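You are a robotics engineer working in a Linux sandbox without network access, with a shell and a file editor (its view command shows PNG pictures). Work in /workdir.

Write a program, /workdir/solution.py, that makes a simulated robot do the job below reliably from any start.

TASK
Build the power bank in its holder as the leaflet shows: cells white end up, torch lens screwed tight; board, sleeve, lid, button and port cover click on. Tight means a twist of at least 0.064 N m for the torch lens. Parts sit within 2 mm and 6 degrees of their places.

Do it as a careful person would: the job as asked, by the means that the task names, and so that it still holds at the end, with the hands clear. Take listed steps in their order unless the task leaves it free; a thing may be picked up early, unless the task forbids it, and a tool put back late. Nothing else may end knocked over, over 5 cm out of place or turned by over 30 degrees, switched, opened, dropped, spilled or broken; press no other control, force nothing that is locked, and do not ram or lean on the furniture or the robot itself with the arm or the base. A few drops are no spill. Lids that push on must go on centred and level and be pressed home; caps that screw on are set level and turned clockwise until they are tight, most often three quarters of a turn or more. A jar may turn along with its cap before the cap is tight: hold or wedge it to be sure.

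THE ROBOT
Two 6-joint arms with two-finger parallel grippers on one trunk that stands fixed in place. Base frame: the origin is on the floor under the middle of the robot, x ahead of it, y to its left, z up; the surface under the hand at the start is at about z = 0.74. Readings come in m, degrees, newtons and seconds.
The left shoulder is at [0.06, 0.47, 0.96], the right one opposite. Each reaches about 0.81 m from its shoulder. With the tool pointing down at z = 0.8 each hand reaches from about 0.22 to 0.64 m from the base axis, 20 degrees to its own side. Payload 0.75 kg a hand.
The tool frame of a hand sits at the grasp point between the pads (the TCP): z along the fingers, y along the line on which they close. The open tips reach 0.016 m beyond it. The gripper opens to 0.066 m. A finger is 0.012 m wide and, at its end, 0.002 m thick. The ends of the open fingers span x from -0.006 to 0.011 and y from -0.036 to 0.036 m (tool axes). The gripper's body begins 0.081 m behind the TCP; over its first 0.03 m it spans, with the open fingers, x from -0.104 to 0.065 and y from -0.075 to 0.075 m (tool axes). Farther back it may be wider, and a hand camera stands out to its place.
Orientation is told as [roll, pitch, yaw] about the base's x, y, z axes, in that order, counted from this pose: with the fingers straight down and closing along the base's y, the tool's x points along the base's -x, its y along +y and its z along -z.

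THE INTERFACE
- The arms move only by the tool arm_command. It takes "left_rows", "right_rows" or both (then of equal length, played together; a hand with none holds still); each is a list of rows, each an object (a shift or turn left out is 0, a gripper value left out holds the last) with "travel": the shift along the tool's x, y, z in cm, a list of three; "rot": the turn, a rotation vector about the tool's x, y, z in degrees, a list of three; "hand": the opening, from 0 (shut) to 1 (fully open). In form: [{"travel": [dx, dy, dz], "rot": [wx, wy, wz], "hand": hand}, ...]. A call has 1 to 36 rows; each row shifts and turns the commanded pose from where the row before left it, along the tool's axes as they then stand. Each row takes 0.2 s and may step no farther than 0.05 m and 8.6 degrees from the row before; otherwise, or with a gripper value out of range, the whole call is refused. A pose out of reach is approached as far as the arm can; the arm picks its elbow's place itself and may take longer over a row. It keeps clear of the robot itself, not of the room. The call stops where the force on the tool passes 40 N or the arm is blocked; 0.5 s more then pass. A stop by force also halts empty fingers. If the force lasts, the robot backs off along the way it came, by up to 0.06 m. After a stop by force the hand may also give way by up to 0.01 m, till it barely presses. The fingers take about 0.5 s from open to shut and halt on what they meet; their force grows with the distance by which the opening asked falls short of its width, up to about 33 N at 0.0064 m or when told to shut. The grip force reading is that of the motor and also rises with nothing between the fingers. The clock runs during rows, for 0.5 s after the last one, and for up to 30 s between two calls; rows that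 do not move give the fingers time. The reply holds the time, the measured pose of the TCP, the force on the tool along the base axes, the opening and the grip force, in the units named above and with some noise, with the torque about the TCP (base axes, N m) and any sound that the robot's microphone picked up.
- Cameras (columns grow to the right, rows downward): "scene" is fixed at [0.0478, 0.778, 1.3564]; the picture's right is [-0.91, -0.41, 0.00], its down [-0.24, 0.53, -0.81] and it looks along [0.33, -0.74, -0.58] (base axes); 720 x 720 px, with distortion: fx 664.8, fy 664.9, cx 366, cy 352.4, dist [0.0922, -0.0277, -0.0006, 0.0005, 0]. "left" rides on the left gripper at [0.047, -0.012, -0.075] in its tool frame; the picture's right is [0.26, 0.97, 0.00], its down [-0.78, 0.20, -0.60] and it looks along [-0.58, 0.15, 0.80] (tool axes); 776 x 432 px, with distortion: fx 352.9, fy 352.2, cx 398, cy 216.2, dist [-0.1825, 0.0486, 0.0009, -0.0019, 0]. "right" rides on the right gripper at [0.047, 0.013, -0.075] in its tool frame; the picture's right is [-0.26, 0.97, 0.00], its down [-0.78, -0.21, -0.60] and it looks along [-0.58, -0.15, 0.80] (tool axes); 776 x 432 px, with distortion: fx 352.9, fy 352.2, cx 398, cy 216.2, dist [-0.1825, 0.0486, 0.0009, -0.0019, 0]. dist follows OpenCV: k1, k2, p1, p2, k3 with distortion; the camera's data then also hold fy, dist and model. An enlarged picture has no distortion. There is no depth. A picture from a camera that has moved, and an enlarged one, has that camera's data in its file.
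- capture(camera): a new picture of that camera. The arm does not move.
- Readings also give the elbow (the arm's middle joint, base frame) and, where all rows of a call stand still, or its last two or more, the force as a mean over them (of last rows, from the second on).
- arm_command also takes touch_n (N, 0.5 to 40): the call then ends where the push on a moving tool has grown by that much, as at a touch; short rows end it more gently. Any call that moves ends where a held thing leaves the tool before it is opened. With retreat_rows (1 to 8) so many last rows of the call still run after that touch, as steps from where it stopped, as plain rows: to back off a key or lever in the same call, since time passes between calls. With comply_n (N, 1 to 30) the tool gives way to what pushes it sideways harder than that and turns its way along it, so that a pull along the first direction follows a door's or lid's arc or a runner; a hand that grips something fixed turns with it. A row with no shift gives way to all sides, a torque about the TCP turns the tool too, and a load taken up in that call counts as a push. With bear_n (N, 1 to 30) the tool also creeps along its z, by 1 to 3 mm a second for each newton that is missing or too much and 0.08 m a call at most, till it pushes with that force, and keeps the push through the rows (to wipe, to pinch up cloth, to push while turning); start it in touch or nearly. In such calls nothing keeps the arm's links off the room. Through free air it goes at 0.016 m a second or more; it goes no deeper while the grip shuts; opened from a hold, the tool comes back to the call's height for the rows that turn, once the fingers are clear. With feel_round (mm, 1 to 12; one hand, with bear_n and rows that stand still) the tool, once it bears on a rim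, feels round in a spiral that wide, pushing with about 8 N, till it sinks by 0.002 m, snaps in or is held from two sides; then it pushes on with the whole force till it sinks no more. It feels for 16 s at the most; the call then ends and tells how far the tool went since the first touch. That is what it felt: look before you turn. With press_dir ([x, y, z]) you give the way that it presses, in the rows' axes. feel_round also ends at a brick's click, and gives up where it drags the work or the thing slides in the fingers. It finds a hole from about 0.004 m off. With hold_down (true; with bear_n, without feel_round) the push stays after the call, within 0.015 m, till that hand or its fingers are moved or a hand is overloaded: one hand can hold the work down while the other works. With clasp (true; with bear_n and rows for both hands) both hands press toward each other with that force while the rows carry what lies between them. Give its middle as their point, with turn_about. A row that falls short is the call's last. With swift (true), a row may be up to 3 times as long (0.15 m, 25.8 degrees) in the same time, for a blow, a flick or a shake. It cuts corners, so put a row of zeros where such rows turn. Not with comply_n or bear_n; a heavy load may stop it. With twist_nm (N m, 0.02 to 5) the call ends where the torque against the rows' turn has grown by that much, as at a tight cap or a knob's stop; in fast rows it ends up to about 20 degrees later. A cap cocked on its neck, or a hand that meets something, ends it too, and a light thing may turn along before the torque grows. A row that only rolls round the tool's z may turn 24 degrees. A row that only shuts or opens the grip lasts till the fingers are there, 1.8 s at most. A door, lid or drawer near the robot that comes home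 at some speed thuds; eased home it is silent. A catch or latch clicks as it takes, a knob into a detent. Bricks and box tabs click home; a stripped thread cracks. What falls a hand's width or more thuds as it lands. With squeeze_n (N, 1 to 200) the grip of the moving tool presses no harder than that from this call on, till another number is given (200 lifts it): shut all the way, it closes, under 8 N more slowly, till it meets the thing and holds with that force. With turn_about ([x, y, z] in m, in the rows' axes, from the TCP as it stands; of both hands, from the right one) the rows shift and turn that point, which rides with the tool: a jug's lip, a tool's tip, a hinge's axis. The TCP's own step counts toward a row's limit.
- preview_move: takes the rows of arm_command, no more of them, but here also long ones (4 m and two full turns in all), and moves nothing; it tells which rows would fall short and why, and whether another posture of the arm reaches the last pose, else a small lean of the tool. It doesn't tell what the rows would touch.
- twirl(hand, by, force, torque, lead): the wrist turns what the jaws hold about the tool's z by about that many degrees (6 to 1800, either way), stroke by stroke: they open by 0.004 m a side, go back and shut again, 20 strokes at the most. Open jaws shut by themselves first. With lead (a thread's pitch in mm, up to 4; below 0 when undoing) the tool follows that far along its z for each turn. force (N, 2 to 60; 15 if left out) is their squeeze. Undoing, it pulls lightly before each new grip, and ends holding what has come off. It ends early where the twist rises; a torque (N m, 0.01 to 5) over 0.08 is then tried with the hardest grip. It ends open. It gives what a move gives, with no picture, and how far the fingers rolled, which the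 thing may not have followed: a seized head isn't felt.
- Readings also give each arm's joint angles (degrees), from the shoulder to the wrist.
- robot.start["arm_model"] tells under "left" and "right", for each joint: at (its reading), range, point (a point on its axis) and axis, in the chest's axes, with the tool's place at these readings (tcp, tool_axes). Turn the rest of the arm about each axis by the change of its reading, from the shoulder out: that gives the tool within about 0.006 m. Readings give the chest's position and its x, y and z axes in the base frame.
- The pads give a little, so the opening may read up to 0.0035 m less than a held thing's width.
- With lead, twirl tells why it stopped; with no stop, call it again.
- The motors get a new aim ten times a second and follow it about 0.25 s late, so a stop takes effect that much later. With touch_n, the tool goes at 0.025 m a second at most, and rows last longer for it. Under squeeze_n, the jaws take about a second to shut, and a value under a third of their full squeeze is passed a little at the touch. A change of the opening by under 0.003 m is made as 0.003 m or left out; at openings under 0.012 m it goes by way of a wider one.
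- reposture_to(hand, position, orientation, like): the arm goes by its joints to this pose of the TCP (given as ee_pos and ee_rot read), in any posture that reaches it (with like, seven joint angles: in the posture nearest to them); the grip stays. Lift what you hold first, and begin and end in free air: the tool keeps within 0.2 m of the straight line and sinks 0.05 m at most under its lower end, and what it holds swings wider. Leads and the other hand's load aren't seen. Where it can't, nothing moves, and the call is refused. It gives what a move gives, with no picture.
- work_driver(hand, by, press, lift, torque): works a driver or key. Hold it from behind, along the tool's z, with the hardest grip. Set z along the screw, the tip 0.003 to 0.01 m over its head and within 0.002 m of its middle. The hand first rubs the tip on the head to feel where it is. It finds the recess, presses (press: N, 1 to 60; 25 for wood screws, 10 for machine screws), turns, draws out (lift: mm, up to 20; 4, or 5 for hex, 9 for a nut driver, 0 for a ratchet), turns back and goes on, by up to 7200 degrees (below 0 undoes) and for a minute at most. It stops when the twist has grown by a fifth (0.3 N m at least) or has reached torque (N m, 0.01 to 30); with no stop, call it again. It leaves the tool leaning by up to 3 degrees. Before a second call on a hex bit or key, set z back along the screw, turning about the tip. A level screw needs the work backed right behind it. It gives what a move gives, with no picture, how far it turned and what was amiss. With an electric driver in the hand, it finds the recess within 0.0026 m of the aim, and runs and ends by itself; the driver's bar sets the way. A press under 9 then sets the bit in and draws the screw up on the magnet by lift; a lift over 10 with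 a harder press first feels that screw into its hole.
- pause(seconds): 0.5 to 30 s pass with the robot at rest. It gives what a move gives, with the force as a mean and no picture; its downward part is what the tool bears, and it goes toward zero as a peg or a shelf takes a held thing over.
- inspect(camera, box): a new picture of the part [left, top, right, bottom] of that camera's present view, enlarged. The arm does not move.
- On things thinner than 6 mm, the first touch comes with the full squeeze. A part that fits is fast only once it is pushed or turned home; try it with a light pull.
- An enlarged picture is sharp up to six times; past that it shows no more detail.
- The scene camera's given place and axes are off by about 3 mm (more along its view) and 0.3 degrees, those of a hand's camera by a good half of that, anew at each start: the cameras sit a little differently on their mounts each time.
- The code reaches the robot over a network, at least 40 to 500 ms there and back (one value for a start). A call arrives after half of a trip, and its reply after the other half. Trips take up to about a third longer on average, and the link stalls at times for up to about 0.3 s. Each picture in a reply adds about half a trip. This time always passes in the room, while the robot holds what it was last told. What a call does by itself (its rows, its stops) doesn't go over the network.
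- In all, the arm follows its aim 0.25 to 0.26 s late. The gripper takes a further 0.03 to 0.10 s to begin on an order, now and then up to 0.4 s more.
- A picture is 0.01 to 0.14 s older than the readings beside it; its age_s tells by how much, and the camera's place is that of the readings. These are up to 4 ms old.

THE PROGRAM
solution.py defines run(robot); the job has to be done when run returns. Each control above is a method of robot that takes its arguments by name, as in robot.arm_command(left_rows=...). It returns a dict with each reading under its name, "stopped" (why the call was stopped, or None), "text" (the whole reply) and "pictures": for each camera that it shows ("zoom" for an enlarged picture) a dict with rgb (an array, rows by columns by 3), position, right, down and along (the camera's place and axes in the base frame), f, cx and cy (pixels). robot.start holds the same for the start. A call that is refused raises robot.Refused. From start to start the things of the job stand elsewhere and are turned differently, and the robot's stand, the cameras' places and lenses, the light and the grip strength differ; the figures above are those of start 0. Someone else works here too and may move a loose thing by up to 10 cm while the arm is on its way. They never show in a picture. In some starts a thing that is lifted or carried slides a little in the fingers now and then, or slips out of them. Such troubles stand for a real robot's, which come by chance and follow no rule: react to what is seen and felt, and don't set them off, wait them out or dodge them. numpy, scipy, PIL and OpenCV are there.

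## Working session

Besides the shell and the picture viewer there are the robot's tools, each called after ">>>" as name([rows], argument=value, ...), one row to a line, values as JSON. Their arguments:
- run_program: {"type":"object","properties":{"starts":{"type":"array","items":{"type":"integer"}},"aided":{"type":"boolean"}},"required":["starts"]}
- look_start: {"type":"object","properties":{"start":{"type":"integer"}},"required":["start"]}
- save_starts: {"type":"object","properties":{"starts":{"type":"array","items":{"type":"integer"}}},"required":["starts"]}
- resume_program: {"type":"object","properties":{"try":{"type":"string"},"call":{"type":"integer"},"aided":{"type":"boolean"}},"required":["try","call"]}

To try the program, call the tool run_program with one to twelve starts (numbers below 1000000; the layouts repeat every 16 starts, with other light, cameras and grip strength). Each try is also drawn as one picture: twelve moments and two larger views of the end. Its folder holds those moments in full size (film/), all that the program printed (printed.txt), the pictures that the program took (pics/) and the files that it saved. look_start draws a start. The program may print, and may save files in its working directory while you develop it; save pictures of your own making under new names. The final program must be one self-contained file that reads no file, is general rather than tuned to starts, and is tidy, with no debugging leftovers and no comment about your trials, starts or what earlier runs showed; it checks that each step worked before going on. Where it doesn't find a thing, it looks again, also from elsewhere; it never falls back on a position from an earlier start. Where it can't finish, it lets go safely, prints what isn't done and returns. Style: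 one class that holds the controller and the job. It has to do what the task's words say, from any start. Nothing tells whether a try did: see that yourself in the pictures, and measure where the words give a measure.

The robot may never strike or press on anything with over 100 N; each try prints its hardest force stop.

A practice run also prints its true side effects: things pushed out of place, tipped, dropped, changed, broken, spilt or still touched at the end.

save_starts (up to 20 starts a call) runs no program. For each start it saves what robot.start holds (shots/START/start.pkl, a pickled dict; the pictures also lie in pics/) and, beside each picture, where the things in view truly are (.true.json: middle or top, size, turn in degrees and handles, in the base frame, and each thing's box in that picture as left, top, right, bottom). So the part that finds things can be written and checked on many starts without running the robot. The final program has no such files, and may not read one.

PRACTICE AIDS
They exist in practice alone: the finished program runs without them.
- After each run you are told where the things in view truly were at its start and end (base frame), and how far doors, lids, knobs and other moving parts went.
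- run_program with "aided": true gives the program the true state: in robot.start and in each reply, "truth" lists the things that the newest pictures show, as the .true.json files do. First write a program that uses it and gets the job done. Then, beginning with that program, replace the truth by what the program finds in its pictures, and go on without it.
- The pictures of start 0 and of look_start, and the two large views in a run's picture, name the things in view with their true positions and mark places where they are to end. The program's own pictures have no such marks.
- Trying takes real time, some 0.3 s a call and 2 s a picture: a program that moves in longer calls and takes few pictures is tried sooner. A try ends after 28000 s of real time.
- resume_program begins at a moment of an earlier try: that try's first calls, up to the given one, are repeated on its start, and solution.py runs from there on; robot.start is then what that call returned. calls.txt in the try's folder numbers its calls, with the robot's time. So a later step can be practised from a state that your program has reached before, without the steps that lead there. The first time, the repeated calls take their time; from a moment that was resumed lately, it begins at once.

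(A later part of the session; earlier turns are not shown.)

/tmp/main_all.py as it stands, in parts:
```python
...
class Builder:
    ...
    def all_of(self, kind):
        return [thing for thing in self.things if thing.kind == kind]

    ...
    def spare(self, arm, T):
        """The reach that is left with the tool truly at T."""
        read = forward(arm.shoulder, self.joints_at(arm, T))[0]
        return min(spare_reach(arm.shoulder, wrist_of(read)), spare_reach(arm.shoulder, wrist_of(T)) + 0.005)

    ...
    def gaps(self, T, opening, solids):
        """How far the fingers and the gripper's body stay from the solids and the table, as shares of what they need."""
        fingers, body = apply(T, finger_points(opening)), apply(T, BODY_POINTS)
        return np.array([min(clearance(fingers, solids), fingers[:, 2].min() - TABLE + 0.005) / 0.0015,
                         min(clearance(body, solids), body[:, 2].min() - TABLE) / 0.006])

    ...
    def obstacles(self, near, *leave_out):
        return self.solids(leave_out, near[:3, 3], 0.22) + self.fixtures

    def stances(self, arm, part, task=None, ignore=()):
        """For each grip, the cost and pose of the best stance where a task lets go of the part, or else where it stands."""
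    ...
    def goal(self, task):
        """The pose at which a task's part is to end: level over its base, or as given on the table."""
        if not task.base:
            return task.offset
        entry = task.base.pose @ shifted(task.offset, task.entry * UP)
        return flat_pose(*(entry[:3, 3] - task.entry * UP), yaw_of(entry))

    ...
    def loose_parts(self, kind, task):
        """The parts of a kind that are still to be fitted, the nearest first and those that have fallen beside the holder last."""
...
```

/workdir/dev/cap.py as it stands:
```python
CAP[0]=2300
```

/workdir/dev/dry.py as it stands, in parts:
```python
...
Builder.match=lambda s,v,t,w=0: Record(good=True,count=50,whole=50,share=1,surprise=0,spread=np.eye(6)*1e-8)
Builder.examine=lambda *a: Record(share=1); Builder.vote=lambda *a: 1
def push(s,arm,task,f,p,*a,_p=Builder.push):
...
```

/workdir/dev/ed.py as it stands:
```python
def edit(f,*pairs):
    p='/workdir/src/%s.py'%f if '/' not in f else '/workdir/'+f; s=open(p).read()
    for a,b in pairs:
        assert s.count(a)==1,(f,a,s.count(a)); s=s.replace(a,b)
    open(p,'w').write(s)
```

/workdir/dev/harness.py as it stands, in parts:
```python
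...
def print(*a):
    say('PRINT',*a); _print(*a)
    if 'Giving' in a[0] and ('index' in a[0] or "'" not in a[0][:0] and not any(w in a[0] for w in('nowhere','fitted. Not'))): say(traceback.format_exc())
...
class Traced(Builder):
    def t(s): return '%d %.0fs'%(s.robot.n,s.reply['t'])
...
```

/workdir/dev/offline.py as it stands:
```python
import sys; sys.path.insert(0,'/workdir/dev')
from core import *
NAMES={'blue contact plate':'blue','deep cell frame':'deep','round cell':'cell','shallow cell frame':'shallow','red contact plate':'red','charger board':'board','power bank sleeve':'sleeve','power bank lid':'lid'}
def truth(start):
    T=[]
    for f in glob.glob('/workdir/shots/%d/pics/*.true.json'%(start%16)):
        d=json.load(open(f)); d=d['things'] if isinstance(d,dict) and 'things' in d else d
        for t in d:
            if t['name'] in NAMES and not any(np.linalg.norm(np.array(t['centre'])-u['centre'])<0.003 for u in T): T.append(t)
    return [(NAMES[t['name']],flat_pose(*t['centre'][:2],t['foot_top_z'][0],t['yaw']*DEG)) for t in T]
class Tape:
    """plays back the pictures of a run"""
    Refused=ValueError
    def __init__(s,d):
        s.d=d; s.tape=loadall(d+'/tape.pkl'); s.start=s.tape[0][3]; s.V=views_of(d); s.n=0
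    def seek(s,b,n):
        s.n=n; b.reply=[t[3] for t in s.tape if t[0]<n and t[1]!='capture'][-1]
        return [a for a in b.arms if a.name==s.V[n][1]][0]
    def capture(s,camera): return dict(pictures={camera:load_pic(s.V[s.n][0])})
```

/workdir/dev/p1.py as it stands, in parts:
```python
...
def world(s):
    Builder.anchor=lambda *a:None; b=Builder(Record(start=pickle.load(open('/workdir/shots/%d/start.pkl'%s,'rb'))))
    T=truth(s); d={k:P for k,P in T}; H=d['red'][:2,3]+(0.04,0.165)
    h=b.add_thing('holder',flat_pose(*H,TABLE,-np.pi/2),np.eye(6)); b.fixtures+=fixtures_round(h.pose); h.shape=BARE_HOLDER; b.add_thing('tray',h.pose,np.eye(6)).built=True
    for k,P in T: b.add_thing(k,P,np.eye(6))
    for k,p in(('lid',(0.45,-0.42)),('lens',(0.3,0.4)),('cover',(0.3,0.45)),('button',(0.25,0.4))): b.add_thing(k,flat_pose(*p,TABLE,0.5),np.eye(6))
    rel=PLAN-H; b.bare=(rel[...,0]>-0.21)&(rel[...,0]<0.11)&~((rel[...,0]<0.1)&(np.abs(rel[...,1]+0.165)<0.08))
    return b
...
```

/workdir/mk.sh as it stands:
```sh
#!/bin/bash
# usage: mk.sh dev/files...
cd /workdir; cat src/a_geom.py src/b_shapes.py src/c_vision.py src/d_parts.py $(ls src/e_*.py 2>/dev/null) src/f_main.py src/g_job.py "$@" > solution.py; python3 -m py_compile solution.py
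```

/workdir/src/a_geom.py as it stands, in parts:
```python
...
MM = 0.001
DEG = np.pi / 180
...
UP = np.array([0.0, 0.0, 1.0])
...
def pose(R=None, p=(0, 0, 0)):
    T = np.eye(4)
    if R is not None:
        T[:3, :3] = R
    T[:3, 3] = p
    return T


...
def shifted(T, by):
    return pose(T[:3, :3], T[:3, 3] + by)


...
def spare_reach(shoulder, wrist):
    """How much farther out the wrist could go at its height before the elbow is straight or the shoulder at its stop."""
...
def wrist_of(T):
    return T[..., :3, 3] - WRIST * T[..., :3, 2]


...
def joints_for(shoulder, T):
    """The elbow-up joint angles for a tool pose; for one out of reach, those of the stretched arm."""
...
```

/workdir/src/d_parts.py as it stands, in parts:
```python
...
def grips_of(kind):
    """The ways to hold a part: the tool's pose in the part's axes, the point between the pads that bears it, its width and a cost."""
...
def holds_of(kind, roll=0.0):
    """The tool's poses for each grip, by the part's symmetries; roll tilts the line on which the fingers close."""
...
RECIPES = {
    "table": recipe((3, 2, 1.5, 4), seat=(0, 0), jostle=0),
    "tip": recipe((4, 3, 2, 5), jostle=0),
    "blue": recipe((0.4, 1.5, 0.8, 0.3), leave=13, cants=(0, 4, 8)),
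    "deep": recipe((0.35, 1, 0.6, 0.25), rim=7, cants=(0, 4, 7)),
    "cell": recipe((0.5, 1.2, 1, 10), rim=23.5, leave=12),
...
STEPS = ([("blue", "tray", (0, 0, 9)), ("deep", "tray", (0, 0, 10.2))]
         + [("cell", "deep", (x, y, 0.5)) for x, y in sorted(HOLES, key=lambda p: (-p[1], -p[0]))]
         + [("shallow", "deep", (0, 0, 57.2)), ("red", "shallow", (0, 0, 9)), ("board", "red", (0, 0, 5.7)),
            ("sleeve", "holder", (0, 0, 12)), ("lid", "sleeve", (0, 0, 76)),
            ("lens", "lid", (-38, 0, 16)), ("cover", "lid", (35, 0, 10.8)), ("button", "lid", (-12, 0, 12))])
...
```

```bash
cd /workdir; cat > dev/p7.py <<'E'
import sys; sys.path.insert(0,'/workdir/dev')
from p1 import *
b=world(7)
for kind,base,at in STEPS:
    if not any(not t.built for t in b.all_of(kind)): continue
    task=Record(base=b.all_of(base)[0],offset=pose(None,np.array(at)*MM),**vars(RECIPES[kind])); part=b.loose_parts(kind,task)[0]
    if kind in('button','cover','lens'):
        print(kind,b.goal(task)[:3,3])
        for arm in b.arms:
            e=b.stances(arm,part,task); s=b.stances(arm,part)
            print(arm.name,[(round(g.lean/DEG),round(c,1),round(c2,1)) for g,(c,_),(c2,_) in zip(grips_of(kind),e,s) if c<np.inf])
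            where=shifted(b.goal(task),max(task.leave,0)*UP)
            for g,h in zip(grips_of(kind),holds_of(kind)):
                if abs(g.lean)>30*DEG and g.precise:
                    T=where@h; sp=spare_reach(arm.shoulder,wrist_of(T)); k=sp.argmax()
                    print('   ',round(g.lean/DEG),round(sp[k]*1000,1),b.gaps(T[k],g.opening,b.obstacles(where,part)).round(2),(joints_for(arm.shoulder,T[k])/DEG).round())
    part.pose=b.goal(task); part.built=True
E
python3 dev/p7.py
```

```text
lens [0.58 0.06 0.84]
left [(-48, np.float64(0.6), np.float64(1.3)), (-40, np.float64(0.6), np.float64(1.0)), (-32, np.float64(0.6), np.float64(0.9)), (-24, np.float64(1.7), np.float64(0.8)), (24, np.float64(2.6), np.float64(0.1)), (32, np.float64(1.2), np.float64(0.1)), (40, np.float64(1.0), np.float64(0.2)), (48, np.float64(0.9), np.float64(2.1))]
    -48 91.3 [2.33 8.64] [-36.  42.  76. -27.  15.  32.]
    -40 68.9 [2.33 8.56] [-36.  45.  67. -12.  29.  17.]
    -32 43.3 [2.33 9.04] [-36.  49.  56.  -7.  43.  12.]
    32 47.8 [ 2.33 11.35] [ -36.   48.   58.   -7.   42. -168.]
    40 73.0 [ 2.33 10.61] [ -36.   44.   69.  -13.   28. -162.]
    48 94.4 [2.33 9.36] [ -36.   42.   77.  -29.   15. -146.]
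right [(-48, np.float64(3.3), inf), (48, np.float64(5.9), inf)]
    -48 8.9 [2.33 4.43] [46. 64. 34. -1. 34.  1.]
    -40 -13.8 [2.33 5.14] [46. 73. 11. -0. 55.  1.]
    -32 -39.7 [2.33 7.44] [46. 72. 11. -0. 65.  1.]
    32 -35.1 [2.33 9.93] [  46.   72.   11.   -0.   64. -179.]
    40 -9.6 [2.33 8.69] [  46.   74.   11.   -0.   55. -179.]
    48 12.0 [2.33 7.92] [  46.   63.   37.   -1.   32. -179.]
cover [ 0.58 -0.01  0.84]
left []
    -48 -15.9 [1.2  2.44] [-32.  75.  11. -42.  69.  65.]
    -40 -28.5 [1.2  2.85] [-34.  74.  11. -34.  73.  60.]
    -32 -43.8 [1.2  5.16] [-35.  72.  11. -26.  78.  56.]
    32 -41.0 [1.2  7.91] [ -35.   72.   11.  -26.   78. -124.]
    40 -26.1 [1.2 6.5] [ -33.   74.   11.  -34.   73. -120.]
    48 -14.4 [1.2  5.64] [ -32.   76.   11.  -43.   69. -115.]
    -48 -4.9 [1.2  9.26] [-52.  75.  11.  40.  66. -60.]
    -40 -19.2 [1.2  8.44] [-51.  74.  11.  32.  70. -55.]
    -32 -36.3 [1.2  9.67] [-49.  72.  11.  24.  76. -51.]
    32 -33.2 [ 1.2  10.07] [-49.  72.  11.  25.  76. 129.]
    40 -16.5 [ 1.2  10.33] [-51.  74.  11.  32.  70. 125.]
    48 -3.1 [1.2  9.49] [-53.  73.  17.  41.  63. 117.]
right [(-48, np.float64(3.8), inf), (48, np.float64(3.7), inf)]
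    -48 -5.6 [1.2  9.84] [ 30.  75.  11.  43.  70. -66.]
    -40 -17.6 [1.2  9.03] [ 32.  74.  11.  34.  74. -61.]
    -32 -32.4 [1.2  9.98] [ 34.  72.  11.  27.  79. -57.]
    32 -29.7 [ 1.2  12.07] [ 34.  72.  11.  27.  79. 122.]
    40 -15.3 [ 1.2  10.33] [ 32.  74.  11.  35.  74. 118.]
    48 -4.1 [ 1.2  10.54] [ 30.  76.  11.  43.  70. 113.]
    -48 10.8 [1.2  9.26] [ 51.  63.  36. -45.  56.  69.]
    -40 -3.8 [1.2  8.44] [ 50.  73.  11. -31.  70.  54.]
    -32 -21.3 [1.2  9.67] [ 48.  72.  11. -24.  75.  50.]
    32 -18.2 [ 1.2  10.07] [  48.   72.   11.  -24.   75. -130.]
    40 -1.1 [ 1.2  10.33] [  50.   69.   20.  -33.   66. -123.]
    48 12.7 [1.2  9.49] [  51.   62.   38.  -45.   55. -110.]
button [0.58 0.04 0.84]
left []
    -48 74.4 [-2.    6.49] [-38.  46.  70. -18.  17.  22.]
    -40 52.2 [-1.45  6.64] [-38.  49.  60.  -8.  32.  12.]
    -32 26.7 [-1.72  8.05] [-39.  54.  47.  -5.  47.   9.]
    32 31.3 [-1.72 10.13] [ -38.   53.   50.   -5.   46. -171.]
    40 56.3 [-1.45  8.39] [ -38.   48.   62.   -9.   30. -167.]
    48 77.6 [-2.    8.46] [ -38.   45.   71.  -19.   16. -157.]
right []
    -48 25.9 [-1.08  4.51] [44. 57. 47.  2. 28. -2.]
    -40 3.5 [-1.25  5.85] [44. 65. 28.  1. 47. -2.]
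    -32 -22.1 [-1.04  7.22] [44. 72. 11.  1. 65. -1.]
    32 -17.5 [-1.04 11.3 ] [ 44.  72.  11.   1.  65. 179.]
    40 7.6 [-1.25  9.88] [ 44.  63.  33.   1.  44. 178.]
    48 29.1 [-1.08  7.94] [ 44.  57.  49.   2.  26. 177.]
```

```bash
cd /workdir; cat >> dev/p7.py <<'E'
arm=b.arms[0]
for arm in b.arms:
  for g,h in zip(grips_of(kind),holds_of(kind)):
    if g.lean>30*DEG and g.precise:
        T=where@h; sp=spare_reach(arm.shoulder,wrist_of(T))
        print(arm.name,round(g.lean/DEG))
        for k in np.flatnonzero(sp>-0.005): print('    ',k,round(sp[k]*1000,1),round(b.spare(arm,shifted(T[k],0.011*UP))*1000,1),[b.gaps(T[k],g.opening-d,b.obstacles(where,part)).round(2)[0] for d in(0,0.002,0.004)],(joints_for(arm.shoulder,T[k])/DEG).round())
E
python3 dev/p7.py | sed -n '/^left 32/,$p'; grep -E "PLAN|holder" runs/035_start119/log.txt | head -3 | cut -c1-300; grep -E "REL|SEC|PLAN" runs/035_start119/log.txt | tail -22 | cut -c1-170
```

```text
left 32
     13 7.4 6.0 [np.float64(0.41), np.float64(0.41), np.float64(0.41)] [ -33.   62.   32.  -23.   63. -132.]
     14 23.4 22.0 [np.float64(0.41), np.float64(0.41), np.float64(0.41)] [ -36.   55.   45.  -16.   51. -149.]
     15 31.3 29.9 [np.float64(-1.72), np.float64(-1.46), np.float64(-1.21)] [ -38.   53.   50.   -5.   46. -171.]
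     16 30.0 28.6 [np.float64(-2.37), np.float64(-2.37), np.float64(-2.06)] [-41.  53.  49.   8.  47. 165.]
     17 19.8 18.4 [np.float64(-2.37), np.float64(-1.85), np.float64(-1.19)] [-44.  56.  43.  19.  54. 143.]
     18 1.7 0.3 [np.float64(-0.57), np.float64(0.09), np.float64(0.5)] [-46.  65.  25.  24.  68. 129.]
left 40
     12 -1.6 -2.6 [np.float64(1.47), np.float64(1.47), np.float64(1.37)] [ -30.   70.   19.  -36.   73. -114.]
     13 26.4 25.3 [np.float64(-0.35), np.float64(-0.44), np.float64(-0.53)] [ -32.   56.   47.  -34.   51. -121.]
     14 46.4 45.4 [np.float64(-0.74), np.float64(-0.74), np.float64(-0.74)] [ -35.   50.   58.  -27.   38. -139.]
     15 56.3 55.2 [np.float64(-1.45), np.float64(-1.19), np.float64(-0.94)] [ -38.   48.   62.   -9.   30. -167.]
     16 54.7 53.6 [np.float64(-3.06), np.float64(-2.49), np.float64(-1.91)] [-42.  48.  61.  15.  32. 158.]
     17 41.8 40.8 [np.float64(-2.55), np.float64(-1.89), np.float64(-1.23)] [-45.  51.  55.  30.  41. 133.]
     18 19.3 18.3 [np.float64(-0.57), np.float64(0.03), np.float64(0.42)] [-48.  58.  42.  35.  56. 118.]
left 48
     12 9.0 9.3 [np.float64(0.42), np.float64(0.42), np.float64(0.42)] [ -28.   64.   35.  -47.   64. -103.]
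     13 42.0 42.2 [np.float64(-0.39), np.float64(-0.48), np.float64(-0.57)] [ -30.   53.   56.  -49.   44. -107.]
     14 65.8 66.0 [np.float64(-2.0), np.float64(-1.84), np.float64(-2.0)] [ -34.   48.   67.  -45.   28. -121.]
     15 77.6 77.8 [np.float64(-2.0), np.float64(-2.0), np.float64(-2.0)] [ -38.   45.   71.  -19.   16. -157.]
     16 75.7 75.9 [np.float64(-2.94), np.float64(-2.36), np.float64(-2.0)] [-42.  46.  71.  30.  19. 143.]
     17 60.3 60.6 [np.float64(-2.58), np.float64(-2.0), np.float64(-1.71)] [-47.  49.  64.  47.  32. 115.]
     18 33.6 33.9 [np.float64(-0.64), np.float64(-0.07), np.float64(0.21)] [-50.  55.  52.  49.  49. 105.]
     19 -1.2 -1.0 [np.float64(-0.61), np.float64(0.03), np.float64(0.61)] [-52.  70.  22.  46.  71. 104.]
right 32
right 40
     20 2.7 1.6 [np.float64(-1.3), np.float64(-0.72), np.float64(-0.14)] [  47.   66.   27.  -14.   50. -157.]
     21 7.6 6.5 [np.float64(-1.25), np.float64(-0.77), np.float64(-0.3)] [ 44.  63.  33.   1.  44. 178.]
     22 1.3 0.2 [np.float64(0.35), np.float64(0.44), np.float64(0.53)] [ 40.  67.  25.  16.  51. 155.]
right 48
     19 4.5 4.7 [np.float64(-0.61), np.float64(0.03), np.float64(0.61)] [  51.   66.   30.  -36.   48. -127.]
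     20 23.1 23.4 [np.float64(-1.08), np.float64(-0.71), np.float64(-0.13)] [  48.   59.   46.  -26.   32. -146.]
     21 29.1 29.3 [np.float64(-1.08), np.float64(-0.75), np.float64(-0.28)] [ 44.  57.  49.   2.  26. 177.]
     22 21.5 21.7 [np.float64(0.38), np.float64(0.47), np.float64(0.56)] [ 40.  59.  44.  28.  33. 142.]
     23 1.3 1.6 [np.float64(1.47), np.float64(1.47), np.float64(1.47)] [ 36.  68.  26.  37.  51. 127.]
50 65s SURVEY deep[478 101] blue[ 464 -139] red[ 553 -139] holder[587  51] shallow[ 462 -376] rack[597 256] sleeve[ 589 -298] lid[ 445 -260] board[ 639 -139] cell[502 255] cell[579 184] cell[616 328] cell[617 220] cell[668 186] cell[616 256] cell[616 292] cell[579 256] cell[578 220] cell[578 292] le
50 65s PLAN blue [464.4 -139.1 750.5 -0.0 0.2 90.0] right relay [406.7 0.0 740.0 0.0 0.0 90.0] cost 19.0 lean -8 at [-0.0 0.0 0.1] cpu 3.9
72 128s PLAN blue [406.9 0.1 739.8 -0.1 0.2 90.1] left direct/4 cost 11.9 lean 24 at [47.0 0.0 -0.3] cpu 1.4
612 1072s REL sleeve [-0.0 -0.2 -0.2 -0.1 -0.1 0.2] snapped
612 1072s SEC sleeve True [-0.0 -0.2 -0.2 -0.1 -0.1 0.2]
612 1072s PLAN lid [444.3 -259.6 740.2 -0.2 0.1 9.8] right relay [405.2 -20.0 740.0 0.0 0.0 -105.0] cost 12.7 lean 8 at [0.0 -0.0 12.4] cpu 0.8
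637 1118s REL lid [0.2 1.6 0.1 -0.1 0.0 -0.2] 
637 1118s PLAN lid [406.7 -20.6 740.1 0.1 0.1 -105.2] left direct cost 4.9 lean 40 at [-15.0 -0.0 11.6] cpu 0.2
644 1144s PLAN lid [406.6 -20.5 740.1 -0.0 0.0 -105.2] left direct cost 4.9 lean 40 at [-15.0 -0.0 11.6] cpu 0.2
669 1179s REL lid [-0.1 0.2 -0.1 0.0 0.0 0.2] snapped
669 1179s SEC lid True [-0.1 0.2 -0.1 0.0 0.0 0.2]
669 1179s PLAN lens [448.9 341.6 739.1 -1.3 0.2 6.0] left direct cost 2.4 lean 24 at [0.0 -0.0 8.4] cpu 0.2
673 1191s PLAN lens [448.9 341.6 739.1 -1.3 0.2 6.0] left direct cost 2.4 lean 24 at [0.0 -0.0 8.4] cpu 0.1
695 1228s REL lens [0.1 -0.1 3.0 0.0 -0.0 -0.0] 
982 1832s SEC lens True [0.0 0.0 0.0 0.0 0.0 0.0]
982 1832s PLAN cover [477.9 178.6 740.8 -2.8 1.2 69.7] left relay [404.9 60.0 740.0 0.0 0.0 120.0] cost 16.3 lean 0 at [0.0 0.0 6.7] cpu 0.9
1007 1869s REL cover [-1.1 -0.0 -1.0 0.4 -0.9 0.2] 
1007 1869s PLAN cover [405.5 59.1 739.0 0.6 0.8 120.2] left direct cost 9.0 lean 48 at [0.0 0.0 6.9] cpu 0.6
1010 1878s PLAN cover [405.5 59.1 739.0 0.6 0.8 120.2] left direct cost 9.0 lean 48 at [0.0 0.0 6.9] cpu 0.6
1106 2005s REL cover [-0.1 -0.4 2.3 -3.4 -1.5 -0.7] 
1118 2024s SEC cover True [-0.3 -0.4 0.7 -1.0 -0.5 -0.6]
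1118 2024s PLAN button [529.0 -16.1 740.5 0.4 -0.4 1.0] left direct cost 7.2 lean 40 at [0.0 -0.0 7.2] cpu 0.1
1121 2033s PLAN button [529.0 -16.1 740.5 0.4 -0.5 1.0] left direct cost 7.2 lean 40 at [0.0 -0.0 7.2] cpu 0.1
1146 2080s REL button [-0.2 0.0 0.2 -0.1 0.1 -0.0] snapped
1146 2080s SEC button True [-0.2 0.0 0.2 -0.1 0.1 -0.0]
```

```bash
cd /workdir; ls pics start0/pics dev dev/v | head -150 | tr '\n' ' '
```

```text
dev: ba.py bot.py cap.py core.py dims.py drop.py drop2.py dry.py e2.py e3.py e4.py e5.py e6.py e7.py e8.py e9.py ed.py f1.py g.sh h1.py harness.py k1.py k10.py k11.py k12.py k13.py k14.py k15.py k16.py k17.py k18.py k19.py k2.py k20.py k21.py k22.py k23.py k24.py k25.py k26.py k27.py k28.py k29.py k3.py k30.py k31.py k32.py k33.py k34.py k35.py k4.py k5.py k6.py k7.py k8.py k9.py kin.py l1.py l2.py l3.py late.py lg.sh lib.py mont.py offline.py ortho.py p1.py p2.py p3.py p4.py p5.py p6.py p7.py plot.py probe.py q1.py q2.py r1.py r2.py r3.py r4.py r5.py rect.py replay.py rp s1.py seed1.py shapes2.py shapes_dev.py show.py t1.py t2.py t3.py t4.py t5.py t6.py t7.py t8.py v v1.py v10.py v11.py v12.py v13.py v2.py v3.py v4.py v5.py v6.py v7.py v8.py v9.py x1.py x2.py x3.py x4.py y1.py z1.py  dev/v: a.png b.png c.png cal19.pkl d.png det_16.pkl det_18.pkl det_19.pkl det_20.pkl det_21.pkl det_23.pkl det_24.pkl det_26.pkl det_27.pkl det_29.pkl t2.pkl t3.pkl t5.pkl t7.pkl  pics:  start0/pics: 000_left.json 000_left.png 000_right.json 000_right.png 000_scene.json 000_scene.png 
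```

```bash
cd /workdir; python3 - <<'E'
import sys; sys.path.insert(0,'/workdir/dev'); from ed import edit
edit('f_main',("MOST_TURN = 1500 * DEG\n","MOST_TURN = 1500 * DEG\nMOST_TIME = 3300\nTIGHT_GAP = 0.25\n"),
 ("        self.empty_grasps = 0\n        self.rehearsed","        self.empty_grasps = 0\n        self.least_gap = 1.0\n        self.rehearsed"))
edit('g_job',("(gaps := self.gaps(T, opening, solids)).min() < 1:","(gaps := self.gaps(T, opening, solids)).min() < self.least_gap:"),
 ("        self.snapped, self.failures, troubles = False, [], 0\n","        self.snapped, self.failures, self.least_gap, troubles = False, [], 1.0, 0\n"),
 ("                if not carry:\n                    raise RuntimeError(f\"no hand can bring","                if not carry:\n                    self.least_gap = TIGHT_GAP\n                    raise RuntimeError(f\"no hand can bring"),
 ("if (troubles := troubles + 1) > 7:","if (troubles := troubles + 1) > 7 or self.reply[\"t\"] > MOST_TIME:"))
E
sed -i 's/^Builder.examine=lambda \*a: Record(share=1)/Builder.search=lambda s,k,g=(): s.add_thing(k,g[0],np.eye(6)*1e-6)\nBuilder.examine=lambda *a: Record(share=1)/' dev/dry.py
echo "CAP[0]=2400" > dev/cap.py; ./mk.sh dev/harness.py dev/cap.py; python3 dev/dry.py 7 2>&1 | grep -E "PRINT|END|Error|Trace|PLAN button"; grep "PLAN button" /tmp/dry/log.txt
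```

```text
880 1225s PLAN button [250.0 400.0 740.0 0.0 0.0 28.6] left direct cost 20.4 lean 32 at [0.0 -0.0 7.2] cpu 0.2
886 1243s PLAN button [250.0 400.0 740.0 0.0 0.0 28.6] left direct cost 20.4 lean 32 at [0.0 -0.0 7.2] cpu 0.3
PRINT The power bank is built.
915 1292s END cpu 82
880 1225s PLAN button [250.0 400.0 740.0 0.0 0.0 28.6] NONE cpu 0.4
880 1225s PLAN button [250.0 400.0 740.0 0.0 0.0 28.6] left direct cost 20.4 lean 32 at [0.0 -0.0 7.2] cpu 0.2
886 1243s PLAN button [250.0 400.0 740.0 0.0 0.0 28.6] left direct cost 20.4 lean 32 at [0.0 -0.0 7.2] cpu 0.3
880 1225s PLAN button [250.0 400.0 740.0 0.0 0.0 28.6] left direct cost 20.4 lean 32 at [0.0 -0.0 7.2] cpu 0.2
886 1243s PLAN button [250.0 400.0 740.0 0.0 0.0 28.6] left direct cost 20.4 lean 32 at [0.0 -0.0 7.2] cpu 0.3
```

```bash
cd /workdir; mkdir -p old/src_0040; cp src/*.py old/src_0040/
```

```text
(no output)
```

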